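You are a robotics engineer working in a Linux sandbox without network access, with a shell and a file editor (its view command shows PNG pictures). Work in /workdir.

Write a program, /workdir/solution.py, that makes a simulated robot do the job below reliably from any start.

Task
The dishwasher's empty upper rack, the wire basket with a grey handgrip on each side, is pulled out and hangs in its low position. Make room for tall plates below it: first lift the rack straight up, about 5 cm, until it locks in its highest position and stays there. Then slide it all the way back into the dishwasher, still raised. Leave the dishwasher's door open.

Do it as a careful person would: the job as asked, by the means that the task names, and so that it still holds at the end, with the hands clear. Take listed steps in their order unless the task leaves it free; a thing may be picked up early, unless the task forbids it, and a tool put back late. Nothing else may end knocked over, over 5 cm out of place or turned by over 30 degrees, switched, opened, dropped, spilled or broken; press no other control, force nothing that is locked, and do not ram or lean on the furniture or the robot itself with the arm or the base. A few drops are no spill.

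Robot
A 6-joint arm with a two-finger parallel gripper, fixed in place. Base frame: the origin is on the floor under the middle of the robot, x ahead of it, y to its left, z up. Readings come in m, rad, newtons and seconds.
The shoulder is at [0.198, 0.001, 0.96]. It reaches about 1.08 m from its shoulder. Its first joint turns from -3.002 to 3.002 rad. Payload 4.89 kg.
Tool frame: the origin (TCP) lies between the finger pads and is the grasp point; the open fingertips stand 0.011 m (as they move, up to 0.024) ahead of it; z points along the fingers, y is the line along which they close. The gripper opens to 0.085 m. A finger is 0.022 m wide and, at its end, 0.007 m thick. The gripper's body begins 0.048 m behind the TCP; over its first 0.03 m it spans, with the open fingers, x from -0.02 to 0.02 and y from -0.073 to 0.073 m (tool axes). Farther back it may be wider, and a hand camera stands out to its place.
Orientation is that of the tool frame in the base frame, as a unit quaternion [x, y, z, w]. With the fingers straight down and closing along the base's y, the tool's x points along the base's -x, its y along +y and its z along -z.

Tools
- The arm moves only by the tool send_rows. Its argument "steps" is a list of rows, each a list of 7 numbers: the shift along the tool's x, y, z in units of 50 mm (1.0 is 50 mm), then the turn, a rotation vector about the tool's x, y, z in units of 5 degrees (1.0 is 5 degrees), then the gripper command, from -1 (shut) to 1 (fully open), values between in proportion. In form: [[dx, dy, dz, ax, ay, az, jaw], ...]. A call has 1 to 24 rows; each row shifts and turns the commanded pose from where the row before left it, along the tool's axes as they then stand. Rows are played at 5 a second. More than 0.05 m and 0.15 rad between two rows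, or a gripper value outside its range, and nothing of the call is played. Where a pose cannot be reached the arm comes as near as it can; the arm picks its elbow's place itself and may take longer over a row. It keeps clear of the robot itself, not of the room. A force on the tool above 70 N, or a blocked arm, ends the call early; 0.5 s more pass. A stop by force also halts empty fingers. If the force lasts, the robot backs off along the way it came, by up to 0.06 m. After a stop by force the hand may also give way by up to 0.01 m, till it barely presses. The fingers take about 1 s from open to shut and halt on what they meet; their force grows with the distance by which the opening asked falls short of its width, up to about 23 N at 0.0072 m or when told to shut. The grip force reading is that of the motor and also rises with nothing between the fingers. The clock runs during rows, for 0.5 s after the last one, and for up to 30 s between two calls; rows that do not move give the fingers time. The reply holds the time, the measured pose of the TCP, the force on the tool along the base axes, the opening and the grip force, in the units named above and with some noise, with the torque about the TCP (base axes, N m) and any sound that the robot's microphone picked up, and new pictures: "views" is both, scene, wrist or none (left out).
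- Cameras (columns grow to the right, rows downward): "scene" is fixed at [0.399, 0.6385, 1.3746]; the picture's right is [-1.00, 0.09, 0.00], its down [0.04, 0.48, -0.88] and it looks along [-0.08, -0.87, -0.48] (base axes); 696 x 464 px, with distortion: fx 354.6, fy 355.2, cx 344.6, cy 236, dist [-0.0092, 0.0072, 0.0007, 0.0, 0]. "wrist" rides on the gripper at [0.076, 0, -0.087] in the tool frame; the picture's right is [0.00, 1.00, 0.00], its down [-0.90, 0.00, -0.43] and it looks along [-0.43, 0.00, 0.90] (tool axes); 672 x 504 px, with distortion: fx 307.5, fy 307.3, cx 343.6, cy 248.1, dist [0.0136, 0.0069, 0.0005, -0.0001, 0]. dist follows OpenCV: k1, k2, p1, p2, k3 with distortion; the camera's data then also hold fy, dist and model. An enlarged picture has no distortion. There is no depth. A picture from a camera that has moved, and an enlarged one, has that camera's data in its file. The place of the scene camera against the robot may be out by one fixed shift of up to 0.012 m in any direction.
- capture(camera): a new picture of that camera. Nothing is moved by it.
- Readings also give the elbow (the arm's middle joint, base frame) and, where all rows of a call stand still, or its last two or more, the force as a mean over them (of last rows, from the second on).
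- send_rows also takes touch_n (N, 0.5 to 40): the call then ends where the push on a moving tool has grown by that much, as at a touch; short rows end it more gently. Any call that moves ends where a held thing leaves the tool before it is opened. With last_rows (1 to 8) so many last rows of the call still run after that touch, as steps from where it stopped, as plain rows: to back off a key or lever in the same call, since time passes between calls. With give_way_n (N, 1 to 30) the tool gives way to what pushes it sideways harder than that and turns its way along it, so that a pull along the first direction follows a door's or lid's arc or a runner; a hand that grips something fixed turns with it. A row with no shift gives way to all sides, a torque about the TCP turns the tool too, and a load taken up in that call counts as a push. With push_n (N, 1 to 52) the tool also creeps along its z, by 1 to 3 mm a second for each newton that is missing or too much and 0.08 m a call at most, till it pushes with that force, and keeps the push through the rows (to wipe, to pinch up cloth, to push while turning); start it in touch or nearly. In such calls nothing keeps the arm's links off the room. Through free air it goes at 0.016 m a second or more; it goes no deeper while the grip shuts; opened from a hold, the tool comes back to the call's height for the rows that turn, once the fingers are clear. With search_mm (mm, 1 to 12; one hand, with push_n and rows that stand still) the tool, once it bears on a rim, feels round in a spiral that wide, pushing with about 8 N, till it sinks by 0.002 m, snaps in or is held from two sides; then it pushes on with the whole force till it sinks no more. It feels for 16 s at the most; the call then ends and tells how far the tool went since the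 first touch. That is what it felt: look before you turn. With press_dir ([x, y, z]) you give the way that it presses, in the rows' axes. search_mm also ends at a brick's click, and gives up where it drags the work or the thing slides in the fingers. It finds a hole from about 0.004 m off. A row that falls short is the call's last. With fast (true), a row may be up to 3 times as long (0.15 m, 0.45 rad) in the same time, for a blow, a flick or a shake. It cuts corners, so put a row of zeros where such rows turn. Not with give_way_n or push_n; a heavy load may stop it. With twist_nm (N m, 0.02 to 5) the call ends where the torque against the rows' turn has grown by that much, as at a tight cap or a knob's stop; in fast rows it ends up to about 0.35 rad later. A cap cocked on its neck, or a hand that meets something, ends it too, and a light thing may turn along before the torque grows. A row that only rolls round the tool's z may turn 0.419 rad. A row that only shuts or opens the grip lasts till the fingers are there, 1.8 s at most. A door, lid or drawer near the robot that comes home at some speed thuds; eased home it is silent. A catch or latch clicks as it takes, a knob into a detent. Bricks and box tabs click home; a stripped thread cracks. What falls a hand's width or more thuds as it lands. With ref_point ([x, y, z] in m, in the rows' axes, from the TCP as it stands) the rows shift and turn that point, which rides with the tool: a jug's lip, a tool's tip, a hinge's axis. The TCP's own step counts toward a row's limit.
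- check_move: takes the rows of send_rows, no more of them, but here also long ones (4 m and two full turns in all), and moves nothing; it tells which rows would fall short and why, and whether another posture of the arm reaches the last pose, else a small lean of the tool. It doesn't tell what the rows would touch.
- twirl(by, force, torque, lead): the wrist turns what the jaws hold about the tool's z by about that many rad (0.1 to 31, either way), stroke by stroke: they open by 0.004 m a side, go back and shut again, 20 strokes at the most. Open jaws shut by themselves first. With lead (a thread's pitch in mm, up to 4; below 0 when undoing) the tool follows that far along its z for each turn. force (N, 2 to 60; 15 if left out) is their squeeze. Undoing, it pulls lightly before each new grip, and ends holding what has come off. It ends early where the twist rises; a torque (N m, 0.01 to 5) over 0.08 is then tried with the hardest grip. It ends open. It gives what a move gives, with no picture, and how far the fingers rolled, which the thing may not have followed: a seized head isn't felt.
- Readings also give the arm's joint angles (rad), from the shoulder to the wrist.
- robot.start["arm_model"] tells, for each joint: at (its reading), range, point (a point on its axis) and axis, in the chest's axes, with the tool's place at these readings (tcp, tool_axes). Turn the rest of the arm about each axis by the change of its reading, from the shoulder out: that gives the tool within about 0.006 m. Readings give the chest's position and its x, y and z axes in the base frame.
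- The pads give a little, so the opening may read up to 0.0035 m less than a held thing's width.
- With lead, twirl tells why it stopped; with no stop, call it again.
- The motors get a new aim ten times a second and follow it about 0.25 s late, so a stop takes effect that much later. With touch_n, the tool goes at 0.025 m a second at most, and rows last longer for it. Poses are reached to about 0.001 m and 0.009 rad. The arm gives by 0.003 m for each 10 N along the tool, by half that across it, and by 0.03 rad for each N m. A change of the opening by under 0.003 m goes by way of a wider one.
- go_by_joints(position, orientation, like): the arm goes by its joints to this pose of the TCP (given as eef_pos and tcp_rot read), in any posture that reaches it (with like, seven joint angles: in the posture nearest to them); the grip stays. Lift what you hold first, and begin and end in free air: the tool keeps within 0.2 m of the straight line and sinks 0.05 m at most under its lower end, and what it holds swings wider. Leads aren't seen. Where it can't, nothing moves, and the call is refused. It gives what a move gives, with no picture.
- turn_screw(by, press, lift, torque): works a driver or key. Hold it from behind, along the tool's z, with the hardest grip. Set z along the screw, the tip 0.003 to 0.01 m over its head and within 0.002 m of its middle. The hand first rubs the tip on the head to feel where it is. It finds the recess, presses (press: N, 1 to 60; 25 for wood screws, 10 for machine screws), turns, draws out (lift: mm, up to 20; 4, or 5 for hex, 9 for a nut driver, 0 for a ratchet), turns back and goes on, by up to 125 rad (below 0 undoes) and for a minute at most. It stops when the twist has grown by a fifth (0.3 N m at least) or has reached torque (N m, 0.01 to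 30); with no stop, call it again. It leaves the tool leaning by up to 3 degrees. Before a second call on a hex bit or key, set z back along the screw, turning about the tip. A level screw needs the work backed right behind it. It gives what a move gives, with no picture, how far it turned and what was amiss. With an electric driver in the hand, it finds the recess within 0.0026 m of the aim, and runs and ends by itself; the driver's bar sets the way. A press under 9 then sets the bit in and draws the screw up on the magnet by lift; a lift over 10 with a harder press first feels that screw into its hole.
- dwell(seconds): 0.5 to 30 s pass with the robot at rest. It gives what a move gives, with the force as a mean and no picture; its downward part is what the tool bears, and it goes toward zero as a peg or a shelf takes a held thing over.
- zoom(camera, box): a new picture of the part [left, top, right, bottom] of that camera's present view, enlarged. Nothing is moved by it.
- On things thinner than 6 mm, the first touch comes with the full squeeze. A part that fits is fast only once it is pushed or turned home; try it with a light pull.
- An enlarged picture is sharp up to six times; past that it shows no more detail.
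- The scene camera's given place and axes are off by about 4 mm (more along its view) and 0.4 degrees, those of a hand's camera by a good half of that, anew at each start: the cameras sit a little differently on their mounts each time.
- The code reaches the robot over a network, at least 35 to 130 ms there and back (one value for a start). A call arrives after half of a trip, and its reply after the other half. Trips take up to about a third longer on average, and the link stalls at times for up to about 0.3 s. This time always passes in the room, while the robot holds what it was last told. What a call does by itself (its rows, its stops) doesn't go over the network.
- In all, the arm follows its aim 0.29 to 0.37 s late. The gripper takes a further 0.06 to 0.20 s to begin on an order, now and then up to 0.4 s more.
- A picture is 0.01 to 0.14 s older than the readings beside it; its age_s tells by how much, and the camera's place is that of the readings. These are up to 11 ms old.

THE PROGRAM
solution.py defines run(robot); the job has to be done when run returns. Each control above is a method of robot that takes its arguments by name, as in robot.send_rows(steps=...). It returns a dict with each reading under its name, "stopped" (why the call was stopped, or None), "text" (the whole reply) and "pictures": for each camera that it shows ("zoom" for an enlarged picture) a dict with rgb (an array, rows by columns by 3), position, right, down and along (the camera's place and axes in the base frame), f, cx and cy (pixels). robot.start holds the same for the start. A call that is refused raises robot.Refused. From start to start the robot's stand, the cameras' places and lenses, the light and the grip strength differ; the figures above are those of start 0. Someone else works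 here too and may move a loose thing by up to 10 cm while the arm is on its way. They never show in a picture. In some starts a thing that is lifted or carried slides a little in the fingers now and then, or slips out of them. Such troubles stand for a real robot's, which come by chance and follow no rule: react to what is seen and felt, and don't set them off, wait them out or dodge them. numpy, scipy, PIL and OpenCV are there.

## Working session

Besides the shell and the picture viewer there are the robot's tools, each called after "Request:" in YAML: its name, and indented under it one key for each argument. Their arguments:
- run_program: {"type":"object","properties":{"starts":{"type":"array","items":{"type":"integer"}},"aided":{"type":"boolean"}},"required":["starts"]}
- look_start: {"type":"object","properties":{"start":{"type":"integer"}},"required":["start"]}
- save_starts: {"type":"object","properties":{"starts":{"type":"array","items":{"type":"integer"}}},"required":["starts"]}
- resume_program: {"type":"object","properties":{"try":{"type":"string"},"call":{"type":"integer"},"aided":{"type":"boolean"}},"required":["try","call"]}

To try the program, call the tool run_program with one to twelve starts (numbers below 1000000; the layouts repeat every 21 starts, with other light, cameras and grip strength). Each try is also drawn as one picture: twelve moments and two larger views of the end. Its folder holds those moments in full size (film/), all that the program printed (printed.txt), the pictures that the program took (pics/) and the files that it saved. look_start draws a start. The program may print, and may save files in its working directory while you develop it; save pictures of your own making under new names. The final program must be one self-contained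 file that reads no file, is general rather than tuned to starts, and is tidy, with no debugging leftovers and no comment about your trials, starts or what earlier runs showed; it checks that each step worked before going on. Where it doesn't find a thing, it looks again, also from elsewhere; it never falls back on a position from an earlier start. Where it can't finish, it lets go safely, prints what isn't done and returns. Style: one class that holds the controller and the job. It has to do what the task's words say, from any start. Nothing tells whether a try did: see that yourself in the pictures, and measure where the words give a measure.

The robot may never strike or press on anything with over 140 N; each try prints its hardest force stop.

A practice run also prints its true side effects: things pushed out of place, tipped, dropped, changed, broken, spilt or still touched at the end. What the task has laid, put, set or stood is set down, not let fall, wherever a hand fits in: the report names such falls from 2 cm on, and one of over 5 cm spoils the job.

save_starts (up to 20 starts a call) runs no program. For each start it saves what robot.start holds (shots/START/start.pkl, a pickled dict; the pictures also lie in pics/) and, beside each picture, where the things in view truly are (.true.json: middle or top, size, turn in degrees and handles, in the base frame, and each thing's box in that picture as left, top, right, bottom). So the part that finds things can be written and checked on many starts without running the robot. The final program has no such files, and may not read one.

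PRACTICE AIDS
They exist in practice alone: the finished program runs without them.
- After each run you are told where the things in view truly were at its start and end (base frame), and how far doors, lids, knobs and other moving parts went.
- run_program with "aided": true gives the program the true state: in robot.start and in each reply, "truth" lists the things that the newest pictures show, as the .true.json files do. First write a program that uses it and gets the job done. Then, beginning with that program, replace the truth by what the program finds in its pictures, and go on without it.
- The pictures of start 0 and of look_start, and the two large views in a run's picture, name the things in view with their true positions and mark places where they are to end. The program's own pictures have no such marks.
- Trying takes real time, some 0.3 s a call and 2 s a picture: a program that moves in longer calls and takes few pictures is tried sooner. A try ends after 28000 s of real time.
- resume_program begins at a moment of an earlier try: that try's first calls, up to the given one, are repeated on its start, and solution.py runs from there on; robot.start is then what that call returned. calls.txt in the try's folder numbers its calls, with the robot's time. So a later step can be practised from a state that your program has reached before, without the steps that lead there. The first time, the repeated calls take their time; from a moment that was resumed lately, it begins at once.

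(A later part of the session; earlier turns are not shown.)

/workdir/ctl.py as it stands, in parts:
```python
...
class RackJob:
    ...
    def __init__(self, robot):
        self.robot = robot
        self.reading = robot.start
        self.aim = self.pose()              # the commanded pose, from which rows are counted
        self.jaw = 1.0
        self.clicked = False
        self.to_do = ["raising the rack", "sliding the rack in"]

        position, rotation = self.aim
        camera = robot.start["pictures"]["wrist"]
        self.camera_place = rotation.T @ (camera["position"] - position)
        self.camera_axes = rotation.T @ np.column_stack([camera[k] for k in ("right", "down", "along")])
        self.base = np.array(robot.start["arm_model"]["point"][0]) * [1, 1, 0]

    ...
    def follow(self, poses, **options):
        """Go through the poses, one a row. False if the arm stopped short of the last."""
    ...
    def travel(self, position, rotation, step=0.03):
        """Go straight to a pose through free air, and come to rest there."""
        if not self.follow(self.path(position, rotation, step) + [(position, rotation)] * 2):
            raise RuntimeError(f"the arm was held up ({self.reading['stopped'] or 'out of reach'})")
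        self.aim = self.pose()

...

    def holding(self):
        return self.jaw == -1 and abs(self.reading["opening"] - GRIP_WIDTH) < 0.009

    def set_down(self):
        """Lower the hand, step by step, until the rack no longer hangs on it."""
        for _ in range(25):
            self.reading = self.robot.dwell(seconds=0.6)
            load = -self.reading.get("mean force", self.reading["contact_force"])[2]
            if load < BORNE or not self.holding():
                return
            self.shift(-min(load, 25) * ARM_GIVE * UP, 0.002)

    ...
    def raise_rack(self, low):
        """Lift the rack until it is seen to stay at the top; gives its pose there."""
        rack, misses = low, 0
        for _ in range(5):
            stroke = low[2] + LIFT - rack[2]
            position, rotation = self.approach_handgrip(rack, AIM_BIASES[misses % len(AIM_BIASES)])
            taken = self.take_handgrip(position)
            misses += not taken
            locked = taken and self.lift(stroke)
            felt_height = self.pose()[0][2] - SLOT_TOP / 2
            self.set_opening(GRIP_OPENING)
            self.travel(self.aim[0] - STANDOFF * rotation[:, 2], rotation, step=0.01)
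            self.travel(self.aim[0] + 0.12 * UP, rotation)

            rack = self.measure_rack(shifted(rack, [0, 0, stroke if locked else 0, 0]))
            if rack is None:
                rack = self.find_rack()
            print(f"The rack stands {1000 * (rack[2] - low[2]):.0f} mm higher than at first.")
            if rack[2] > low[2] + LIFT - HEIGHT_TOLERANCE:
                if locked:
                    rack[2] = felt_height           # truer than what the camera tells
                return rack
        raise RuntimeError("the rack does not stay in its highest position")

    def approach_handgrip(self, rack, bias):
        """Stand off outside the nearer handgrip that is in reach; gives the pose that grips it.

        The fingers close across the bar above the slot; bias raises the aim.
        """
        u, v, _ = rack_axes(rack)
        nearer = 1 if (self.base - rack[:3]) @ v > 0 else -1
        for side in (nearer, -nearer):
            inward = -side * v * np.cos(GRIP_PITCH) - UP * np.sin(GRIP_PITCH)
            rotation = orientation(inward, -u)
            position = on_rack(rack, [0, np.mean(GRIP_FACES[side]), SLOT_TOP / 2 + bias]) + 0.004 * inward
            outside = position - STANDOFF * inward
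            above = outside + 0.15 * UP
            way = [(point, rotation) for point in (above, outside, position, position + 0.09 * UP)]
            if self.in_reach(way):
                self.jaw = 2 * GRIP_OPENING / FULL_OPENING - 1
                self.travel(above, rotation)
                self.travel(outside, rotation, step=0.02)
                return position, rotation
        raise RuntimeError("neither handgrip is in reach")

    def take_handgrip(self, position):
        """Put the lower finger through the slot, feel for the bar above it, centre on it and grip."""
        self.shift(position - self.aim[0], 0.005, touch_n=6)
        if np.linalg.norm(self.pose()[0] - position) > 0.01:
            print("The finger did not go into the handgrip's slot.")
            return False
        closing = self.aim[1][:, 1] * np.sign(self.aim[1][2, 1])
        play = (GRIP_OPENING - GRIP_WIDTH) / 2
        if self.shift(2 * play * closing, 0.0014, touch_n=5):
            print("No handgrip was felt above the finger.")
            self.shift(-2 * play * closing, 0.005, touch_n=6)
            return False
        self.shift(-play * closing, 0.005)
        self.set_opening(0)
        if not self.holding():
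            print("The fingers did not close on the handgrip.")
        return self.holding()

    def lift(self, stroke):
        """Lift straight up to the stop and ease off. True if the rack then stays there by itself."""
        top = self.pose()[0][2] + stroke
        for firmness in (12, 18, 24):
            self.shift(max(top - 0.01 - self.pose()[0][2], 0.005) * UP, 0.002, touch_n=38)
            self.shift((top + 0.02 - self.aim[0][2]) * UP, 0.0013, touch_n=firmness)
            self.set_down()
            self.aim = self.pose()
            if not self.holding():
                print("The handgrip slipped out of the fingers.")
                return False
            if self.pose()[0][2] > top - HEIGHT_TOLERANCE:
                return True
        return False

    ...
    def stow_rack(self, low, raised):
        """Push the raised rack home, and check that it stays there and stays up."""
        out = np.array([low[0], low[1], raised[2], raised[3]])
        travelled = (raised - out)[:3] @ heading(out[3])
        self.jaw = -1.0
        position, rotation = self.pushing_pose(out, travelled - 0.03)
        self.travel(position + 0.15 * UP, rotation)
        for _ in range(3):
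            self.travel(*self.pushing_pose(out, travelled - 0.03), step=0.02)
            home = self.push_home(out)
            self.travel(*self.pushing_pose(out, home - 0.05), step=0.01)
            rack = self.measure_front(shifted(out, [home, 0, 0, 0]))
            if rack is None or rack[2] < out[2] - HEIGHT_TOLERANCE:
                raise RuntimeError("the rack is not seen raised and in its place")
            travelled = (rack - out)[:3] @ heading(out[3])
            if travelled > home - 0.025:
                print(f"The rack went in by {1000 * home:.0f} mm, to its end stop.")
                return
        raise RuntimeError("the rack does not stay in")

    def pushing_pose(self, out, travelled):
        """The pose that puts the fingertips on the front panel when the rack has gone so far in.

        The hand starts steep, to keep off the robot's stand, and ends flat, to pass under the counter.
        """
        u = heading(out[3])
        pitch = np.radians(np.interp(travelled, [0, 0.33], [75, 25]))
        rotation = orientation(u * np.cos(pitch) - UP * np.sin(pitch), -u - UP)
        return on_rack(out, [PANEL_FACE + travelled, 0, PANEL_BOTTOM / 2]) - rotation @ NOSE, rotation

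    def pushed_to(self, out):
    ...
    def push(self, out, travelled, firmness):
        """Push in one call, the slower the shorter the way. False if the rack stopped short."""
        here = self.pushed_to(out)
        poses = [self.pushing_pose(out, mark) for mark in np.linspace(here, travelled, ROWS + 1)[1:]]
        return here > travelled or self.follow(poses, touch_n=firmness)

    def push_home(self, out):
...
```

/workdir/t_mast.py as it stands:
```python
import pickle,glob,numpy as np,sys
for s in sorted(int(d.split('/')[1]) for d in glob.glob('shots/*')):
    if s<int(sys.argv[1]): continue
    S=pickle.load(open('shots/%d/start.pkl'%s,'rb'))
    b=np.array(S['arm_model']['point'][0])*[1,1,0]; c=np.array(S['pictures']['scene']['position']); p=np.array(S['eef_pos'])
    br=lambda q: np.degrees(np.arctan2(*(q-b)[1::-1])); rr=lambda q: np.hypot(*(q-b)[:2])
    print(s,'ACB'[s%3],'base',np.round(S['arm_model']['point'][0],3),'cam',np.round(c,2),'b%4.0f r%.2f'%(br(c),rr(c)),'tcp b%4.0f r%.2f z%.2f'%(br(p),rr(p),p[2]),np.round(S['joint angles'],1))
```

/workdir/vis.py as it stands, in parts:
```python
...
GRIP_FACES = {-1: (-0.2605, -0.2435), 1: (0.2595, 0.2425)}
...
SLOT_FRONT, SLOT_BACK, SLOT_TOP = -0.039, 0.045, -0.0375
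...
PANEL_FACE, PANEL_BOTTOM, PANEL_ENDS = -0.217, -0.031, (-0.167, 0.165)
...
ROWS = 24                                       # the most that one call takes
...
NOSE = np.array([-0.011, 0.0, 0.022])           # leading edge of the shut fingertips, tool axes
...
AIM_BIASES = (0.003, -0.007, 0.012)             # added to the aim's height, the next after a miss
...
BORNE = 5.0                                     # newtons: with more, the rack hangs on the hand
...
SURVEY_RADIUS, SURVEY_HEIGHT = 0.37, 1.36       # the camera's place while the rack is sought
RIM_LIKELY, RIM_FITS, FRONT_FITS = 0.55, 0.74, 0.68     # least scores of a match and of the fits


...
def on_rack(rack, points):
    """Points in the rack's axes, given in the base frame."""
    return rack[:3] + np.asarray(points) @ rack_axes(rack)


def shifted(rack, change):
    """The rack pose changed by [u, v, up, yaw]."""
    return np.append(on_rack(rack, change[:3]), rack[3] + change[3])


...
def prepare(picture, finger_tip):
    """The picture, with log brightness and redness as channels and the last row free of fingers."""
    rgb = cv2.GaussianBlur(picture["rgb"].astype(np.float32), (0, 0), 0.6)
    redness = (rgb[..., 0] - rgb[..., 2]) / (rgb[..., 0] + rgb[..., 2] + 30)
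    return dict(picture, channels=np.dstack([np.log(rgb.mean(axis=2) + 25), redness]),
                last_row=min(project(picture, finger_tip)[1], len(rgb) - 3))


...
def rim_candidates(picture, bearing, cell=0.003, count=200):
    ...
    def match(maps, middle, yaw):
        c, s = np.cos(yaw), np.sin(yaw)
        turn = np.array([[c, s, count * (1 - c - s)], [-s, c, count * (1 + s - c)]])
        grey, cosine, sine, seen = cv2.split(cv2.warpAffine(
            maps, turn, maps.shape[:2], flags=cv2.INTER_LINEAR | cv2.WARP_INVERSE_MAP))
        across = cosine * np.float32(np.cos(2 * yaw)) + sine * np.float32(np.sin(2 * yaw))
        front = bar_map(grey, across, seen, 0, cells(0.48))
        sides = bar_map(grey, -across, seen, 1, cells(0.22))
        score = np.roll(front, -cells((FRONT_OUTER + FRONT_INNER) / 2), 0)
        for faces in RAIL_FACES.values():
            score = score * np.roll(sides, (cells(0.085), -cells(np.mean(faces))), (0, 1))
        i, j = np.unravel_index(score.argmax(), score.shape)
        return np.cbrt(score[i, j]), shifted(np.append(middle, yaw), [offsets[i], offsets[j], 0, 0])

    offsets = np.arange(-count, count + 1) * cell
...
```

```bash
cd /workdir && python - <<'EOF'
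s=open('ctl.py').read()
s=s.replace("            if load < BORNE or not self.holding():\n","            if load < BORNE:\n")
s=s.replace('''        self.camera_axes = rotation.T @ np.column_stack([camera[k] for k in ("right", "down", "along")])
''','''        self.camera_axes = rotation.T @ np.array([camera[k] for k in ("right", "down", "along")]).T
''')
s=s.replace('''            position = on_rack(rack, [0, np.mean(GRIP_FACES[side]), SLOT_TOP / 2 + bias]) + 0.004 * inward
''','''            bar = on_rack(rack, [0, np.mean(GRIP_FACES[side]), SLOT_TOP / 2 + bias])
            position = bar + 0.004 * inward
''')
s=s.replace('''        return on_rack(out, [PANEL_FACE + travelled, 0, PANEL_BOTTOM / 2]) - rotation @ NOSE, rotation
''','''        panel = on_rack(out, [PANEL_FACE + travelled, 0, PANEL_BOTTOM / 2])
        return panel - rotation @ NOSE, rotation
''')
s=s.replace('''        poses = [self.pushing_pose(out, mark) for mark in np.linspace(here, travelled, ROWS + 1)[1:]]
        return here > travelled or self.follow(poses, touch_n=firmness)
''','''        marks = np.linspace(here, travelled, ROWS + 1)[1:]
        poses = [self.pushing_pose(out, mark) for mark in marks]
        return here > travelled or self.follow(poses, touch_n=firmness)
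''')
s=s.replace('''        The hand starts steep, to keep off the robot's stand, and ends flat, to pass under the counter.
''','''        The hand starts steep, to keep off the robot's stand, and ends flat, to clear the counter.
''')
s=s.replace('''"""Put the lower finger through the slot, feel for the bar above it, centre on it and grip."""''','''"""Put the lower finger through the slot, feel for the bar above, centre on it and grip."""''')
s=s.replace('''"""Lift straight up to the stop and ease off. True if the rack then stays there by itself."""''','''"""Lift straight up to the stop and ease off. True if the rack then stays up by itself."""''')
s=s.replace('''            position, rotation = self.approach_handgrip(rack, AIM_BIASES[misses % len(AIM_BIASES)])
''','''            bias = AIM_BIASES[misses % len(AIM_BIASES)]
            position, rotation = self.approach_handgrip(rack, bias)
''')
s=s.replace('''            raise RuntimeError(f"the arm was held up ({self.reading['stopped'] or 'out of reach'})")
''','''            reason = self.reading["stopped"] or "out of reach"
            raise RuntimeError(f"the arm was held up ({reason})")
''')
s=s.replace('''        """Push the raised rack home, and check that it stays there and stays up."""
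''','''        """Push the raised rack home, and check that it stays there and stays up.

        Ways along the runners are counted from out, the raised rack's pose when fully pulled out.
        """
''')
s=s.replace('''    def holding(self):
''','''    def holding(self):
        """Whether the shut fingers have the handgrip's bar between them."""
''')
open('ctl.py','w').write(s)
v=open('vis.py').read()
v=v.replace('''RIM_LIKELY, RIM_FITS, FRONT_FITS = 0.55, 0.74, 0.68     # least scores of a match and of the fits
''','''RIM_LIKELY = 0.55                               # the least score of a first, rough match
RIM_FITS, FRONT_FITS = 0.74, 0.68               # the least qualities of a fitted pose
''')
v=v.replace('''        return np.cbrt(score[i, j]), shifted(np.append(middle, yaw), [offsets[i], offsets[j], 0, 0])
''','''        rack = shifted(np.append(middle, yaw), [offsets[i], offsets[j], 0, 0])
        return np.cbrt(score[i, j]), rack
''')
v=v.replace('''"""The picture, with log brightness and redness as channels and the last row free of fingers."""''','''"""The picture, with log brightness and redness as channels and its last row clear of fingers."""''')
open('vis.py','w').write(v)
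EOF
cat vis.py ctl.py > solution.py; awk 'length>100{print FILENAME": "FNR": "length}' solution.py; for c in $(grep -oE '\b[A-Z][A-Z_]{2,}\b' solution.py | sort -u); do n=$(grep -c "\b$c\b" solution.py); [ $n -lt 2 ] && echo once $c; done; python -m pyflakes solution.py 2>&1 | head; sed -n 1,55p solution.py; sed -n '/^class RackJob/,$p' solution.py
```

```text
solution.py: 160: 101
once BORDER_REPLICATE
once WARP_INVERSE_MAP
python3.13: No module named pyflakes
"""Raise a dishwasher's upper rack until it locks, then slide it home.

The rack is found by its grey U-shaped rim in the hand camera. One finger goes
through the slot of a handgrip, so the lift does not hang on friction. The shut
fingers then push the rack in by its front panel.

A rack pose is [x, y, z, yaw]: the point midway between the handgrips, level
with the top of the rim. The rack's own axes are u (into the dishwasher),
v (to the left) and up. All lengths are in metres.
"""
import itertools

import cv2
import numpy as np
from scipy.ndimage import gaussian_filter1d, maximum_filter1d
from scipy.spatial.transform import Rotation

UP = np.array([0.0, 0.0, 1.0])

# The rack's measures, in its own axes. Side -1 is the right one, +1 the left.
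RIM_HEIGHTS = np.arange(0.64, 0.761, 0.02)      # above the floor, where the rim is sought
RIM_DEPTH = 0.021
FRONT_OUTER, FRONT_INNER = -0.211, -0.1945
RAIL_FACES = {-1: (-0.260, -0.245), 1: (0.254, 0.238)}     # outer, inner
GRIP_FACES = {-1: (-0.2605, -0.2435), 1: (0.2595, 0.2425)}
GRIP_FRONT, GRIP_BOTTOM = -0.067, -0.087
SLOT_FRONT, SLOT_BACK, SLOT_TOP = -0.039, 0.045, -0.0375
BUTTON_FRONT, BUTTON_BACK, BUTTON_TOP, BUTTON_HALF_WIDTH = 0.033, 0.086, 0.008, 0.006
PANEL_FACE, PANEL_BOTTOM, PANEL_ENDS = -0.217, -0.031, (-0.167, 0.165)
LIFT, RUN = 0.055, 0.505                        # strokes of the height adjuster and the runners
HEIGHT_TOLERANCE = 0.012                        # well under the way to the next lower notch

# The arm and the gripper.
ROWS = 24                                       # the most that one call takes
FULL_OPENING = 0.085
NOSE = np.array([-0.011, 0.0, 0.022])           # leading edge of the shut fingertips, tool axes
FINGER_TIP = np.array([0.011, 0.0, 0.024])      # their edge nearest the top of the picture
GRIP_PITCH = np.radians(28)                     # below level, as the finger enters the slot
GRIP_OPENING = 0.074
GRIP_WIDTH = 0.042                              # the handgrip's bar, taken at that pitch
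AIM_BIASES = (0.003, -0.007, 0.012)             # added to the aim's height, the next after a miss
STANDOFF = 0.08
BORNE = 5.0                                     # newtons: with more, the rack hangs on the hand
ARM_GIVE = 0.0002                               # per newton

# Looking.
SURVEY_BEARINGS = np.linspace(-1.0, 2.0, 7)     # farther right, the wrist meets the stand's pole
SWING_RADIUS, SWING_HEIGHT = 0.5, 1.16          # the tool's way round the base
SURVEY_RADIUS, SURVEY_HEIGHT = 0.37, 1.36       # the camera's place while the rack is sought
RIM_LIKELY = 0.55                               # the least score of a first, rough match
RIM_FITS, FRONT_FITS = 0.74, 0.68               # the least qualities of a fitted pose


# ---------------------------------------------------------------- geometry

class RackJob:
    """Moves the arm, and with it finds, raises and stows the rack."""

    def __init__(self, robot):
        self.robot = robot
        self.reading = robot.start
        self.aim = self.pose()              # the commanded pose, from which rows are counted
        self.jaw = 1.0
        self.clicked = False
        self.to_do = ["raising the rack", "sliding the rack in"]

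        position, rotation = self.aim
        camera = robot.start["pictures"]["wrist"]
        self.camera_place = rotation.T @ (camera["position"] - position)
        self.camera_axes = rotation.T @ np.array([camera[k] for k in ("right", "down", "along")]).T
        self.base = np.array(robot.start["arm_model"]["point"][0]) * [1, 1, 0]

    def run(self):
        try:
            low = self.find_rack()
            raised = self.raise_rack(low)
            self.to_do.pop(0)
            self.stow_rack(low, raised)
            print("Done: the rack is locked in its highest position and is all the way in.")
        except (RuntimeError, self.robot.Refused) as trouble:
            print(f"Not done: {' and '.join(self.to_do)}, because {trouble}.")
            self.withdraw()

    # ------------------------------------------------------------ moving

    def pose(self):
        """The measured position and rotation matrix of the tool."""
        return (np.array(self.reading["eef_pos"]),
                Rotation.from_quat(self.reading["tcp_rot"]).as_matrix())

    def rows(self, poses):
        """The rows that lead from the commanded pose through these poses."""
        rows = []
        for (p0, r0), (p1, r1) in zip([self.aim] + poses, poses):
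            turn = Rotation.from_matrix(r0.T @ r1).as_rotvec(degrees=True)
            rows.append([*(r0.T @ (p1 - p0) / 0.05).tolist(), *(turn / 5).tolist(), self.jaw])
        return rows

    def in_reach(self, poses):
        return "would fall short" not in self.robot.check_move(steps=self.rows(poses))

    def follow(self, poses, **options):
        """Go through the poses, one a row. False if the arm stopped short of the last."""
        for first in range(0, len(poses), ROWS):
            batch = poses[first:first + ROWS]
            self.reading = self.robot.send_rows(steps=self.rows(batch), views="none", **options)
            self.clicked |= "click" in str(self.reading.get("heard", ""))
            if self.reading["stopped"] or "out of reach" in self.reading["text"]:
                self.aim = self.pose()
                return False
            self.aim = batch[-1]
        return True

    def path(self, position, rotation, step):
        """Evenly spaced poses on the straight way from the commanded pose to this one."""
        p0, r0 = self.aim
        turn = Rotation.from_matrix(r0.T @ rotation).as_rotvec()
        count = int(max(np.linalg.norm(position - p0) / step, np.linalg.norm(turn) / 0.1)) + 1
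        return [(p0 + part * (position - p0), r0 @ Rotation.from_rotvec(part * turn).as_matrix())
                for part in np.arange(1, count + 1) / count]

    def travel(self, position, rotation, step=0.03):
        """Go straight to a pose through free air, and come to rest there."""
        if not self.follow(self.path(position, rotation, step) + [(position, rotation)] * 2):
            reason = self.reading["stopped"] or "out of reach"
            raise RuntimeError(f"the arm was held up ({reason})")
        self.aim = self.pose()

    def shift(self, offset, step, **options):
        """Shift the tool without turning it. False if it stopped short, as at a touch."""
        return self.follow(self.path(self.aim[0] + offset, self.aim[1], step), **options)

    def set_opening(self, opening):
        self.jaw = 2 * opening / FULL_OPENING - 1
        self.follow([self.aim])

    def holding(self):
        """Whether the shut fingers have the handgrip's bar between them."""
        return self.jaw == -1 and abs(self.reading["opening"] - GRIP_WIDTH) < 0.009

    def set_down(self):
        """Lower the hand, step by step, until the rack no longer hangs on it."""
        for _ in range(25):
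            self.reading = self.robot.dwell(seconds=0.6)
            load = -self.reading.get("mean force", self.reading["contact_force"])[2]
            if load < BORNE:
                return
            self.shift(-min(load, 25) * ARM_GIVE * UP, 0.002)

    def withdraw(self):
        """Leave the rack safely when the job cannot be finished."""
        try:
            if self.holding():
                self.set_down()
                self.set_opening(GRIP_OPENING)
            self.shift(-STANDOFF * self.aim[1][:, 2], 0.01, touch_n=15)
        except self.robot.Refused as refusal:
            print(f"The hand could not be drawn back: {refusal}")

    # ------------------------------------------------------------ looking

    def look(self, place, target, down):
        """A prepared picture from the hand camera at this place, or None if that is out of reach.

        The camera faces the target, and down is the downward way in its picture.
        """
        picture_down, left, along = orientation(target - place, down).T
        axes = np.column_stack([-left, picture_down, along])
        rotation = Rotation.from_matrix(axes @ self.camera_axes.T).as_matrix()
        position = place - rotation @ self.camera_place
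        if not self.in_reach([(position, rotation)]):
            return None
        self.travel(position, rotation)
        picture = self.robot.capture(camera="wrist")["pictures"]["wrist"]
        position, rotation = self.pose()
        return prepare(picture, position + rotation @ FINGER_TIP)

    def bearing_of(self, point):
        return np.arctan2(point[1] - self.base[1], point[0] - self.base[0])

    def find_rack(self):
        """Look down all round the robot, from where the hand is outward, until the rack shows."""
        position, rotation = self.aim
        self.travel(position + UP * max(0.0, SWING_HEIGHT - position[2]), rotation)
        for bearing in sorted(SURVEY_BEARINGS, key=lambda b: abs(b - self.bearing_of(position))):
            self.swing_to(bearing)
            outward = heading(bearing)
            place = self.base + SURVEY_RADIUS * outward + SURVEY_HEIGHT * UP
            picture = self.look(place, place + 0.55 * outward - UP, outward)
            if picture is None:
                continue
            score, guess = best(rim_candidates(picture, bearing))
            rack = self.measure_rack(guess) if score > RIM_LIKELY else None
            if rack is not None:
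                return rack
        raise RuntimeError("the rack was not found")

    def swing_to(self, bearing):
        """Carry the hand round the base to this bearing, well above the counter, fingers down."""
        start = self.bearing_of(self.aim[0])
        for part in np.linspace(start, bearing, int(abs(bearing - start) / 0.7) + 2)[1:]:
            place = self.base + SWING_RADIUS * heading(part) + SWING_HEIGHT * UP
            self.travel(place, orientation(-UP, -heading(part)))

    def measure_rack(self, guess):
        """The rack's pose as seen from above this guess, or None if no view bears it out."""
        for place in ([-0.13, 0, 0.52], [-0.16, -0.1, 0.56], [-0.16, 0.1, 0.56], [-0.08, 0, 0.46]):
            picture = self.look(*on_rack(guess, [place, [0.1, 0, 0]]), heading(guess[3]))
            if picture is None:
                continue
            candidates = rim_candidates(picture, self.bearing_of(guess))
            quality, rack = best(fit_rim(picture, rack) for _, rack in candidates)
            if quality > RIM_FITS and buttons_show(picture, rack):
                return rack
            if best(candidates)[0] > RIM_LIKELY:
                guess = best(candidates)[1]
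        return None

    # ------------------------------------------------------------ raising

    def raise_rack(self, low):
        """Lift the rack until it is seen to stay at the top; gives its pose there."""
        rack, misses = low, 0
        for _ in range(5):
            stroke = low[2] + LIFT - rack[2]
            bias = AIM_BIASES[misses % len(AIM_BIASES)]
            position, rotation = self.approach_handgrip(rack, bias)
            taken = self.take_handgrip(position)
            misses += not taken
            locked = taken and self.lift(stroke)
            felt_height = self.pose()[0][2] - SLOT_TOP / 2
            self.set_opening(GRIP_OPENING)
            self.travel(self.aim[0] - STANDOFF * rotation[:, 2], rotation, step=0.01)
            self.travel(self.aim[0] + 0.12 * UP, rotation)

            rack = self.measure_rack(shifted(rack, [0, 0, stroke if locked else 0, 0]))
            if rack is None:
                rack = self.find_rack()
            print(f"The rack stands {1000 * (rack[2] - low[2]):.0f} mm higher than at first.")
            if rack[2] > low[2] + LIFT - HEIGHT_TOLERANCE:
                if locked:
                    rack[2] = felt_height           # truer than what the camera tells
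                return rack
        raise RuntimeError("the rack does not stay in its highest position")

    def approach_handgrip(self, rack, bias):
        """Stand off outside the nearer handgrip that is in reach; gives the pose that grips it.

        The fingers close across the bar above the slot; bias raises the aim.
        """
        u, v, _ = rack_axes(rack)
        nearer = 1 if (self.base - rack[:3]) @ v > 0 else -1
        for side in (nearer, -nearer):
            inward = -side * v * np.cos(GRIP_PITCH) - UP * np.sin(GRIP_PITCH)
            rotation = orientation(inward, -u)
            bar = on_rack(rack, [0, np.mean(GRIP_FACES[side]), SLOT_TOP / 2 + bias])
            position = bar + 0.004 * inward
            outside = position - STANDOFF * inward
            above = outside + 0.15 * UP
            way = [(point, rotation) for point in (above, outside, position, position + 0.09 * UP)]
            if self.in_reach(way):
                self.jaw = 2 * GRIP_OPENING / FULL_OPENING - 1
                self.travel(above, rotation)
                self.travel(outside, rotation, step=0.02)
                return position, rotation
        raise RuntimeError("neither handgrip is in reach")

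    def take_handgrip(self, position):
        """Put the lower finger through the slot, feel for the bar above, centre on it and grip."""
        self.shift(position - self.aim[0], 0.005, touch_n=6)
        if np.linalg.norm(self.pose()[0] - position) > 0.01:
            print("The finger did not go into the handgrip's slot.")
            return False
        closing = self.aim[1][:, 1] * np.sign(self.aim[1][2, 1])
        play = (GRIP_OPENING - GRIP_WIDTH) / 2
        if self.shift(2 * play * closing, 0.0014, touch_n=5):
            print("No handgrip was felt above the finger.")
            self.shift(-2 * play * closing, 0.005, touch_n=6)
            return False
        self.shift(-play * closing, 0.005)
        self.set_opening(0)
        if not self.holding():
            print("The fingers did not close on the handgrip.")
        return self.holding()

    def lift(self, stroke):
        """Lift straight up to the stop and ease off. True if the rack then stays up by itself."""
        top = self.pose()[0][2] + stroke
        for firmness in (12, 18, 24):
            self.shift(max(top - 0.01 - self.pose()[0][2], 0.005) * UP, 0.002, touch_n=38)
            self.shift((top + 0.02 - self.aim[0][2]) * UP, 0.0013, touch_n=firmness)
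            self.set_down()
            self.aim = self.pose()
            if not self.holding():
                print("The handgrip slipped out of the fingers.")
                return False
            if self.pose()[0][2] > top - HEIGHT_TOLERANCE:
                return True
        return False

    # ------------------------------------------------------------ sliding in

    def stow_rack(self, low, raised):
        """Push the raised rack home, and check that it stays there and stays up.

        Ways along the runners are counted from out, the raised rack's pose when fully pulled out.
        """
        out = np.array([low[0], low[1], raised[2], raised[3]])
        travelled = (raised - out)[:3] @ heading(out[3])
        self.jaw = -1.0
        position, rotation = self.pushing_pose(out, travelled - 0.03)
        self.travel(position + 0.15 * UP, rotation)
        for _ in range(3):
            self.travel(*self.pushing_pose(out, travelled - 0.03), step=0.02)
            home = self.push_home(out)
            self.travel(*self.pushing_pose(out, home - 0.05), step=0.01)
            rack = self.measure_front(shifted(out, [home, 0, 0, 0]))
            if rack is None or rack[2] < out[2] - HEIGHT_TOLERANCE:
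                raise RuntimeError("the rack is not seen raised and in its place")
            travelled = (rack - out)[:3] @ heading(out[3])
            if travelled > home - 0.025:
                print(f"The rack went in by {1000 * home:.0f} mm, to its end stop.")
                return
        raise RuntimeError("the rack does not stay in")

    def pushing_pose(self, out, travelled):
        """The pose that puts the fingertips on the front panel when the rack has gone so far in.

        The hand starts steep, to keep off the robot's stand, and ends flat, to clear the counter.
        """
        u = heading(out[3])
        pitch = np.radians(np.interp(travelled, [0, 0.33], [75, 25]))
        rotation = orientation(u * np.cos(pitch) - UP * np.sin(pitch), -u - UP)
        panel = on_rack(out, [PANEL_FACE + travelled, 0, PANEL_BOTTOM / 2])
        return panel - rotation @ NOSE, rotation

    def pushed_to(self, out):
        """How far in the fingertips would have the rack be."""
        position, rotation = self.pose()
        return (position + rotation @ NOSE - out[:3]) @ heading(out[3]) - PANEL_FACE

    def push(self, out, travelled, firmness):
        """Push in one call, the slower the shorter the way. False if the rack stopped short."""
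        here = self.pushed_to(out)
        marks = np.linspace(here, travelled, ROWS + 1)[1:]
        poses = [self.pushing_pose(out, mark) for mark in marks]
        return here > travelled or self.follow(poses, touch_n=firmness)

    def push_home(self, out):
        """Ease the rack in until its catch clicks or it goes no farther; gives how far it went."""
        self.clicked = False
        for firmness in (12, 18, 24):
            if self.push(out, RUN - 0.022, firmness) and self.push(out, RUN + 0.025, firmness):
                raise RuntimeError("no end stop was felt where the rack should be home")
            reached = self.pushed_to(out)
            if self.clicked and reached > RUN / 2:
                return reached
        if reached < RUN - 0.015:
            raise RuntimeError(f"the rack sticks after {1000 * reached:.0f} mm")
        return reached

    def measure_front(self, home):
        """The raised rack's pose as seen from in front of the dishwasher, or None."""
        spans = np.diag([0.03, 0.015, 0.015, 0])[:3]
        panel = on_rack(home, [PANEL_FACE, 0, 0])
        for place in ([-0.32, 0, 0], [-0.35, 0.04, 0.02], [-0.35, -0.04, -0.02]):
            picture = self.look(panel + place @ rack_axes(home), panel, UP)
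            if picture is None:
                continue
            quality, rack = fit_pose(picture, home, seen_from_front(), spans, steps=12)
            if quality > FRONT_FITS:
                return rack
        return None


def run(robot):
    RackJob(robot).run()
```

```bash
cd /workdir && sed -i 's/"""The picture, with log brightness and redness as channels and its last row clear of fingers."""/"""The picture, with log brightness and redness as channels, and the row where fingers begin."""/' vis.py && cat vis.py ctl.py > solution.py && awk 'length>100{print FNR": "length}' solution.py; grep -nE "open\(|pickle|truth|debug" solution.py; python -c "import solution"; md5sum solution.py
```

```text
6f1ff0453a900cb476a89d4f5b08240e  solution.py
```

Request:
run_program:
  starts: [3001,14522,27783,40414,55555,68126,71237,83348,99459,123460,250571,777782]

```text
start 3001: the program ran to its end; ended at 102 s after 34 calls; force stops 0; side effects: none; picture: runs/022_start3001/film.png
truly, at the start (base frame, m): upper rack middle [0.403, 0.608, 0.612], slid to 0.055 (shut 0.0, open 0.055); upper rack carriage middle [0.575, 0.625, 0.602], slid to 0.505 (shut 0.0, open 0.505); left rack release button middle [0.237, 0.81, 0.685], slid to -0.0 (shut 0.0, open 0.003)
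truly, at the end (base frame, m): upper rack middle [0.76, 0.965, 0.667], slid to 0.0004 (shut 0.0, open 0.055); upper rack carriage middle [0.932, 0.982, 0.602], slid to -0.0 (shut 0.0, open 0.505)
truly, parts that move: upper rack slides from 0 (shut) to 55 (open) mm: 55 at the start, 0.1 to 55 on the way, 0.4 at the end; upper rack carriage slides from 0 (shut) to 505 (open) mm: 505 at the start, -0 to 505 on the way, -0 at the end; left rack release button slides from 0 (shut) to 3 (open) mm: -0 at the start, -0 to -0 on the way, -0 at the end; right rack release button slides from 0 (shut) to 3 (open) mm: -0 at the start, -0 to -0 on the way, -0 at the end; right folding tine row turns from 0 (shut) to 68 (open) degrees: 68 at the start, 68 to 68 on the way, 68 at the end; kitchen unit cupboard door turns from 0 (shut) to 94 (open) degrees: 0 at the start, 0 to 0 on the way, 0 at the end; upper spray arm turns from 0 (shut) to 360 (open) degrees: 0 at the start, 0 to 0 on the way, 0 at the end; left folding tine row turns from 0 (shut) to 68 (open) degrees: 0 at the start, 0 to 0 on the way, 0 at the end
The rack stands 55 mm higher than at first.
The rack went in by 503 mm, to its end stop.
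Done: the rack is locked in its highest position and is all the way in.

start 14522: the program ran to its end; ended at 102 s after 36 calls; force stops 0; side effects: none; picture: runs/022_start14522/film.png
truly, at the start (base frame, m): upper rack middle [0.538, -0.473, 0.612], slid to 0.055 (shut 0.0, open 0.055); upper rack carriage middle [0.555, -0.646, 0.602], slid to 0.505 (shut 0.0, open 0.505); right rack release button middle [0.381, -0.666, 0.685], slid to -0.0 (shut 0.0, open 0.003)
truly, at the end (base frame, m): upper rack middle [0.895, -0.83, 0.667], slid to 0.0004 (shut 0.0, open 0.055); upper rack carriage middle [0.912, -1.003, 0.602], slid to -0.0 (shut 0.0, open 0.505)
truly, parts that move: upper rack slides from 0 (shut) to 55 (open) mm: 55 at the start, 0 to 55 on the way, 0.4 at the end; upper rack carriage slides from 0 (shut) to 505 (open) mm: 505 at the start, -0 to 505 on the way, -0 at the end; right rack release button slides from 0 (shut) to 3 (open) mm: -0 at the start, -0 to -0 on the way, -0 at the end; right folding tine row turns from 0 (shut) to 68 (open) degrees: 68 at the start, 68 to 68 on the way, 68 at the end; kitchen unit cupboard door turns from 0 (shut) to 94 (open) degrees: 0 at the start, 0 to 0 on the way, 0 at the end; upper spray arm turns from 0 (shut) to 360 (open) degrees: 0 at the start, 0 to 0 on the way, 0 at the end; left folding tine row turns from 0 (shut) to 68 (open) degrees: 0 at the start, 0 to 0 on the way, 0 at the end; telescopic rail slides from 0 (shut) to 252 (open) mm: 252.5 at the start, -0 to 252.5 on the way, -0 at the end
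The rack stands 55 mm higher than at first.
The rack went in by 507 mm, to its end stop.
Done: the rack is locked in its highest position and is all the way in.

start 27783: the program ran to its end; ended at 102 s after 34 calls; force stops 0; side effects: none; picture: runs/022_start27783/film.png
truly, at the start (base frame, m): upper rack middle [0.644, -0.367, 0.612], slid to 0.055 (shut 0.0, open 0.055); upper rack carriage middle [0.661, -0.54, 0.602], slid to 0.505 (shut 0.0, open 0.505); right rack release button middle [0.487, -0.56, 0.685], slid to -0.0 (shut 0.0, open 0.003); right folding tine row middle [0.628, -0.547, 0.58], turned to 68.0 degrees (shut 0.0, open 68.0); upper spray arm middle [0.667, -0.383, 0.511], turned to 0.0 degrees (shut 0.0, open 360.0)
truly, at the end (base frame, m): upper rack middle [1.001, -0.724, 0.667], slid to 0.0004 (shut 0.0, open 0.055); upper rack carriage middle [1.018, -0.897, 0.602], slid to -0.0 (shut 0.0, open 0.505)
truly, parts that move: upper rack slides from 0 (shut) to 55 (open) mm: 55 at the start, 0.2 to 55 on the way, 0.4 at the end; upper rack carriage slides from 0 (shut) to 505 (open) mm: 505 at the start, -0 to 505 on the way, -0 at the end; right rack release button slides from 0 (shut) to 3 (open) mm: -0 at the start, -0 to -0 on the way, -0 at the end; right folding tine row turns from 0 (shut) to 68 (open) degrees: 68 at the start, 68 to 68 on the way, 68 at the end; upper spray arm turns from 0 (shut) to 360 (open) degrees: 0 at the start, 0 to 0 on the way, 0 at the end; kitchen unit cupboard door turns from 0 (shut) to 94 (open) degrees: 0 at the start, 0 to 0 on the way, 0 at the end; left folding tine row turns from 0 (shut) to 68 (open) degrees: 0 at the start, 0 to 0 on the way, 0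 at the end; telescopic rail slides from 0 (shut) to 252 (open) mm: 252.5 at the start, -0 to 252.5 on the way, -0 at the end
The rack stands 55 mm higher than at first.
The rack went in by 506 mm, to its end stop.
Done: the rack is locked in its highest position and is all the way in.

start 40414: the program ran to its end; ended at 99 s after 34 calls; force stops 0; side effects: none; picture: runs/022_start40414/film.png
truly, at the start (base frame, m): upper rack middle [0.403, 0.608, 0.612], slid to 0.055 (shut 0.0, open 0.055); upper rack carriage middle [0.575, 0.625, 0.602], slid to 0.505 (shut 0.0, open 0.505); right rack release button middle [0.595, 0.452, 0.685], slid to -0.0 (shut 0.0, open 0.003); right folding tine row middle [0.582, 0.592, 0.58], turned to 68.0 degrees (shut 0.0, open 68.0)
truly, at the end (base frame, m): upper rack middle [0.759, 0.966, 0.667], slid to 0.0004 (shut 0.0, open 0.055); upper rack carriage middle [0.932, 0.983, 0.602], slid to -0.0 (shut 0.0, open 0.505)
truly, parts that move: upper rack slides from 0 (shut) to 55 (open) mm: 55 at the start, 0.2 to 55 on the way, 0.4 at the end; upper rack carriage slides from 0 (shut) to 505 (open) mm: 505 at the start, -0 to 505 on the way, -0 at the end; right rack release button slides from 0 (shut) to 3 (open) mm: -0 at the start, -0 to -0 on the way, -0 at the end; right folding tine row turns from 0 (shut) to 68 (open) degrees: 68 at the start, 68 to 68 on the way, 68 at the end; kitchen unit cupboard door turns from 0 (shut) to 94 (open) degrees: 0 at the start, 0 to 0 on the way, 0 at the end; upper spray arm turns from 0 (shut) to 360 (open) degrees: 0 at the start, 0 to 0 on the way, 0 at the end; left folding tine row turns from 0 (shut) to 68 (open) degrees: 0 at the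 start, 0 to 0 on the way, 0 at the end; telescopic rail slides from 0 (shut) to 252 (open) mm: 252.5 at the start, -0 to 252.5 on the way, -0 at the end
The rack stands 55 mm higher than at first.
The rack went in by 504 mm, to its end stop.
Done: the rack is locked in its highest position and is all the way in.

start 55555: the program ran to its end; ended at 101 s after 34 calls; force stops 0; side effects: none; picture: runs/022_start55555/film.png
truly, at the start (base frame, m): upper rack middle [0.403, 0.608, 0.612], slid to 0.055 (shut 0.0, open 0.055); upper rack carriage middle [0.575, 0.625, 0.602], slid to 0.505 (shut 0.0, open 0.505); left rack release button middle [0.237, 0.81, 0.685], slid to -0.0 (shut 0.0, open 0.003)
truly, at the end (base frame, m): upper rack middle [0.76, 0.965, 0.667], slid to 0.0004 (shut 0.0, open 0.055); upper rack carriage middle [0.932, 0.982, 0.602], slid to -0.0 (shut 0.0, open 0.505)
truly, parts that move: upper rack slides from 0 (shut) to 55 (open) mm: 55 at the start, 0.4 to 55 on the way, 0.4 at the end; upper rack carriage slides from 0 (shut) to 505 (open) mm: 505 at the start, -0 to 505 on the way, -0 at the end; left rack release button slides from 0 (shut) to 3 (open) mm: -0 at the start, -0 to -0 on the way, -0 at the end; right rack release button slides from 0 (shut) to 3 (open) mm: -0 at the start, -0 to -0 on the way, -0 at the end; right folding tine row turns from 0 (shut) to 68 (open) degrees: 68 at the start, 68 to 68 on the way, 68 at the end; kitchen unit cupboard door turns from 0 (shut) to 94 (open) degrees: 0 at the start, 0 to 0 on the way, 0 at the end; upper spray arm turns from 0 (shut) to 360 (open) degrees: 0 at the start, 0 to 0 on the way, 0 at the end; telescopic rail slides from 0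 (shut) to 252 (open) mm: 252.5 at the start, -0 to 252.5 on the way, -0 at the end
The rack stands 55 mm higher than at first.
The rack went in by 500 mm, to its end stop.
Done: the rack is locked in its highest position and is all the way in.

start 68126: the program ran to its end; ended at 102 s after 36 calls; force stops 0; side effects: none; picture: runs/022_start68126/film.png
truly, at the start (base frame, m): upper rack middle [0.538, -0.473, 0.612], slid to 0.055 (shut 0.0, open 0.055); upper rack carriage middle [0.555, -0.646, 0.602], slid to 0.505 (shut 0.0, open 0.505); right rack release button middle [0.381, -0.666, 0.685], slid to -0.0 (shut 0.0, open 0.003); right folding tine row middle [0.522, -0.653, 0.58], turned to 68.0 degrees (shut 0.0, open 68.0); upper spray arm middle [0.561, -0.489, 0.511], turned to 0.0 degrees (shut 0.0, open 360.0); left rack release button middle [0.739, -0.307, 0.685], slid to -0.0 (shut 0.0, open 0.003); left folding tine row middle [0.733, -0.485, 0.601], turned to 0.0 degrees (shut 0.0, open 68.0)
truly, at the end (base frame, m): upper rack middle [0.895, -0.83, 0.667], slid to 0.0004 (shut 0.0, open 0.055); upper rack carriage middle [0.912, -1.003, 0.602], slid to -0.0 (shut 0.0, open 0.505)
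truly, parts that move: upper rack slides from 0 (shut) to 55 (open) mm: 55 at the start, 0 to 55 on the way, 0.4 at the end; upper rack carriage slides from 0 (shut) to 505 (open) mm: 505 at the start, -0 to 505 on the way, -0 at the end; right rack release button slides from 0 (shut) to 3 (open) mm: -0 at the start, -0 to -0 on the way, -0 at the end; right folding tine row turns from 0 (shut) to 68 (open) degrees: 68 at the start, 68 to 68 on the way, 68 at the end; upper spray arm turns from 0 (shut) to 360 (open) degrees: 0 at the start, 0 to 0 on the way, 0 at the end; left rack release button slides from 0 (shut) to 3 (open) mm: -0 at the start, -0 to -0 on the way, -0 at the end; left folding tine row turns from 0 (shut) to 68 (open) degrees: 0 at the start, 0 to 0 on the way, 0 at the end; kitchen unit cupboard door turns from 0 (shut) to 94 (open) degrees: 0 at the start, 0 to 0 on the way, 0 at the end
The rack stands 54 mm higher than at first.
The rack went in by 506 mm, to its end stop.
Done: the rack is locked in its highest position and is all the way in.

start 71237: the program ran to its end; ended at 98 s after 34 calls; force stops 0; side effects: none; picture: runs/022_start71237/film.png
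truly, at the start (base frame, m): upper rack middle [0.538, -0.473, 0.612], slid to 0.055 (shut 0.0, open 0.055); upper rack carriage middle [0.555, -0.646, 0.602], slid to 0.505 (shut 0.0, open 0.505); right rack release button middle [0.381, -0.666, 0.685], slid to -0.0 (shut 0.0, open 0.003); right folding tine row middle [0.522, -0.653, 0.58], turned to 68.0 degrees (shut 0.0, open 68.0)
truly, at the end (base frame, m): upper rack middle [0.895, -0.83, 0.667], slid to 0.0004 (shut 0.0, open 0.055); upper rack carriage middle [0.912, -1.003, 0.602], slid to -0.0 (shut 0.0, open 0.505)
truly, parts that move: upper rack slides from 0 (shut) to 55 (open) mm: 55 at the start, 0 to 55 on the way, 0.4 at the end; upper rack carriage slides from 0 (shut) to 505 (open) mm: 505 at the start, -0 to 505 on the way, -0 at the end; right rack release button slides from 0 (shut) to 3 (open) mm: -0 at the start, -0 to -0 on the way, -0 at the end; right folding tine row turns from 0 (shut) to 68 (open) degrees: 68 at the start, 68 to 68 on the way, 68 at the end; kitchen unit cupboard door turns from 0 (shut) to 94 (open) degrees: 0 at the start, 0 to 0 on the way, 0 at the end; upper spray arm turns from 0 (shut) to 360 (open) degrees: 0 at the start, 0 to 0 on the way, -0 at the end; left folding tine row turns from 0 (shut) to 68 (open) degrees: 0 at the start, 0 to 0 on the way, 0 at the end; telescopic rail slides from 0 (shut) to 252 (open) mm: 252.5 at the start, -0 to 252.5 on the way, -0 at the end
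The rack stands 55 mm higher than at first.
The rack went in by 503 mm, to its end stop.
Done: the rack is locked in its highest position and is all the way in.

start 83348: the program ran to its end; ended at 101 s after 36 calls; force stops 0; side effects: none; picture: runs/022_start83348/film.png
truly, at the start (base frame, m): upper rack middle [0.538, -0.473, 0.612], slid to 0.055 (shut 0.0, open 0.055); upper rack carriage middle [0.555, -0.646, 0.602], slid to 0.505 (shut 0.0, open 0.505); right rack release button middle [0.381, -0.666, 0.685], slid to -0.0 (shut 0.0, open 0.003)
truly, at the end (base frame, m): upper rack middle [0.895, -0.83, 0.667], slid to 0.0004 (shut 0.0, open 0.055); upper rack carriage middle [0.912, -1.003, 0.602], slid to -0.0 (shut 0.0, open 0.505)
truly, parts that move: upper rack slides from 0 (shut) to 55 (open) mm: 55 at the start, 0 to 55 on the way, 0.4 at the end; upper rack carriage slides from 0 (shut) to 505 (open) mm: 505 at the start, -0 to 505 on the way, -0 at the end; right rack release button slides from 0 (shut) to 3 (open) mm: -0 at the start, -0 to -0 on the way, -0 at the end; right folding tine row turns from 0 (shut) to 68 (open) degrees: 68 at the start, 68 to 68 on the way, 68 at the end; kitchen unit cupboard door turns from 0 (shut) to 94 (open) degrees: 0 at the start, 0 to 0 on the way, 0 at the end; upper spray arm turns from 0 (shut) to 360 (open) degrees: 0 at the start, 0 to 0 on the way, -0 at the end; left folding tine row turns from 0 (shut) to 68 (open) degrees: 0 at the start, 0 to 0 on the way, 0 at the end; telescopic rail slides from 0 (shut) to 252 (open) mm: 252.5 at the start, -0 to 252.5 on the way, -0 at the end
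The rack stands 55 mm higher than at first.
The rack went in by 506 mm, to its end stop.
Done: the rack is locked in its highest position and is all the way in.

start 99459: the program ran to its end; ended at 98 s after 34 calls; force stops 0; side effects: none; picture: runs/022_start99459/film.png
truly, at the start (base frame, m): upper rack middle [0.644, -0.367, 0.612], slid to 0.055 (shut 0.0, open 0.055); upper rack carriage middle [0.661, -0.54, 0.602], slid to 0.505 (shut 0.0, open 0.505); right rack release button middle [0.487, -0.56, 0.685], slid to -0.0 (shut 0.0, open 0.003)
truly, at the end (base frame, m): upper rack middle [1.001, -0.724, 0.667], slid to 0.0004 (shut 0.0, open 0.055); upper rack carriage middle [1.018, -0.897, 0.602], slid to -0.0 (shut 0.0, open 0.505)
truly, parts that move: upper rack slides from 0 (shut) to 55 (open) mm: 55 at the start, 0.4 to 55 on the way, 0.4 at the end; upper rack carriage slides from 0 (shut) to 505 (open) mm: 505 at the start, -0 to 505 on the way, -0 at the end; right rack release button slides from 0 (shut) to 3 (open) mm: -0 at the start, -0 to -0 on the way, -0 at the end; right folding tine row turns from 0 (shut) to 68 (open) degrees: 68 at the start, 67.9 to 68 on the way, 68 at the end; kitchen unit cupboard door turns from 0 (shut) to 94 (open) degrees: 0 at the start, 0 to 0 on the way, 0 at the end; upper spray arm turns from 0 (shut) to 360 (open) degrees: 0 at the start, 0 to 0 on the way, 0 at the end; left folding tine row turns from 0 (shut) to 68 (open) degrees: 0 at the start, 0 to 0 on the way, 0 at the end; telescopic rail slides from 0 (shut) to 252 (open) mm: 252.5 at the start, -0 to 252.5 on the way, -0 at the end
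The rack stands 55 mm higher than at first.
The rack went in by 503 mm, to its end stop.
Done: the rack is locked in its highest position and is all the way in.

start 123460: the program ran to its end; ended at 95 s after 34 calls; force stops 0; side effects: none; picture: runs/022_start123460/film.png
truly, at the start (base frame, m): upper rack middle [0.403, 0.608, 0.612], slid to 0.055 (shut 0.0, open 0.055); upper rack carriage middle [0.575, 0.625, 0.602], slid to 0.505 (shut 0.0, open 0.505); right rack release button middle [0.595, 0.452, 0.685], slid to -0.0 (shut 0.0, open 0.003)
truly, at the end (base frame, m): upper rack middle [0.76, 0.965, 0.667], slid to 0.0004 (shut 0.0, open 0.055); upper rack carriage middle [0.932, 0.982, 0.602], slid to -0.0 (shut 0.0, open 0.505)
truly, parts that move: upper rack slides from 0 (shut) to 55 (open) mm: 55 at the start, 0.4 to 55 on the way, 0.4 at the end; upper rack carriage slides from 0 (shut) to 505 (open) mm: 505 at the start, -0 to 505 on the way, -0 at the end; right rack release button slides from 0 (shut) to 3 (open) mm: -0 at the start, -0 to -0 on the way, -0 at the end; right folding tine row turns from 0 (shut) to 68 (open) degrees: 68 at the start, 68 to 68 on the way, 68 at the end; kitchen unit cupboard door turns from 0 (shut) to 94 (open) degrees: 0 at the start, 0 to 0 on the way, 0 at the end; upper spray arm turns from 0 (shut) to 360 (open) degrees: 0 at the start, 0 to 0 on the way, 0 at the end; left folding tine row turns from 0 (shut) to 68 (open) degrees: 0 at the start, 0 to 0 on the way, 0 at the end; telescopic rail slides from 0 (shut) to 252 (open) mm: 252.5 at the start, -0 to 252.5 on the way, -0 at the end
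The rack stands 54 mm higher than at first.
The rack went in by 502 mm, to its end stop.
Done: the rack is locked in its highest position and is all the way in.

start 250571: the program ran to its end; ended at 95 s after 34 calls; force stops 0; side effects: none; picture: runs/022_start250571/film.png
truly, at the start (base frame, m): upper rack middle [0.538, -0.473, 0.612], slid to 0.055 (shut 0.0, open 0.055); upper rack carriage middle [0.555, -0.646, 0.602], slid to 0.505 (shut 0.0, open 0.505); left rack release button middle [0.739, -0.307, 0.685], slid to -0.0 (shut 0.0, open 0.003); right rack release button middle [0.381, -0.666, 0.685], slid to -0.0 (shut 0.0, open 0.003); left folding tine row middle [0.733, -0.485, 0.601], turned to 0.0 degrees (shut 0.0, open 68.0); upper spray arm middle [0.561, -0.489, 0.511], turned to 0.0 degrees (shut 0.0, open 360.0); right folding tine row middle [0.522, -0.653, 0.58], turned to 68.0 degrees (shut 0.0, open 68.0)
truly, at the end (base frame, m): upper rack middle [0.895, -0.83, 0.667], slid to 0.0004 (shut 0.0, open 0.055); upper rack carriage middle [0.912, -1.003, 0.602], slid to -0.0 (shut 0.0, open 0.505)
truly, parts that move: upper rack slides from 0 (shut) to 55 (open) mm: 55 at the start, 0.4 to 55 on the way, 0.4 at the end; upper rack carriage slides from 0 (shut) to 505 (open) mm: 505 at the start, -0 to 505 on the way, -0 at the end; left rack release button slides from 0 (shut) to 3 (open) mm: -0 at the start, -0 to -0 on the way, -0 at the end; right rack release button slides from 0 (shut) to 3 (open) mm: -0 at the start, -0 to -0 on the way, -0 at the end; left folding tine row turns from 0 (shut) to 68 (open) degrees: 0 at the start, 0 to 0 on the way, 0 at the end; upper spray arm turns from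 0 (shut) to 360 (open) degrees: 0 at the start, 0 to 0 on the way, 0 at the end; right folding tine row turns from 0 (shut) to 68 (open) degrees: 68 at the start, 68 to 68 on the way, 68 at the end; kitchen unit cupboard door turns from 0 (shut) to 94 (open) degrees: 0 at the start, 0 to 0 on the way, 0 at the end
The rack stands 55 mm higher than at first.
The rack went in by 505 mm, to its end stop.
Done: the rack is locked in its highest position and is all the way in.

start 777782: the program ran to its end; ended at 5 s after 2 calls; force stops 0; side effects: none; picture: runs/022_start777782/film.png
truly, at the start (base frame, m): upper rack middle [0.538, -0.473, 0.612], slid to 0.055 (shut 0.0, open 0.055); upper rack carriage middle [0.555, -0.646, 0.602], slid to 0.505 (shut 0.0, open 0.505)
truly, at the end (base frame, m): upper rack middle [0.538, -0.473, 0.612], slid to 0.055 (shut 0.0, open 0.055); upper rack carriage middle [0.555, -0.646, 0.602], slid to 0.505 (shut 0.0, open 0.505)
truly, parts that move: upper rack slides from 0 (shut) to 55 (open) mm: 55 at the start, 55 to 55 on the way, 55 at the end; upper rack carriage slides from 0 (shut) to 505 (open) mm: 505 at the start, 505 to 505 on the way, 505 at the end
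Not done: raising the rack and sliding the rack in, because the arm was held up (out of reach).
```

Request:
save_starts:
  starts: [777782]

```text
shots/777782: start.pkl, pics/000_scene.true.json, pics/000_wrist.true.json
```

```bash
cd /workdir && python t_mast.py 777782; cat runs/022_start777782/calls.txt; cat vis.py ctl.py dbg.py > solution.py
```

```text
777782 B base [0.06 0.   0.  ] cam [0.22 0.49 1.22] b  71 r0.52 tcp b -98 r0.48 z0.92 [-2.   0.1  0.   2.1  2.2  1.6 -2. ]
1 1.3 s send_rows
2 5.1 s send_rows
```

Request:
run_program:
  starts: [777782]

```text
start 777782: the program ran to its end; ended at 5 s after 2 calls; force stops 0; side effects: none; picture: runs/024_start777782/film.png
truly, at the start (base frame, m): upper rack middle [0.538, -0.473, 0.612], slid to 0.055 (shut 0.0, open 0.055); upper rack carriage middle [0.555, -0.646, 0.602], slid to 0.505 (shut 0.0, open 0.505)
truly, at the end (base frame, m): upper rack middle [0.538, -0.473, 0.612], slid to 0.055 (shut 0.0, open 0.055); upper rack carriage middle [0.555, -0.646, 0.602], slid to 0.505 (shut 0.0, open 0.505)
truly, parts that move: upper rack slides from 0 (shut) to 55 (open) mm: 55 at the start, 55 to 55 on the way, 55 at the end; upper rack carriage slides from 0 (shut) to 505 (open) mm: 505 at the start, 505 to 505 on the way, 505 at the end
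Not done: raising the rack and sliding the rack in, because the arm was held up (out of reach).
```

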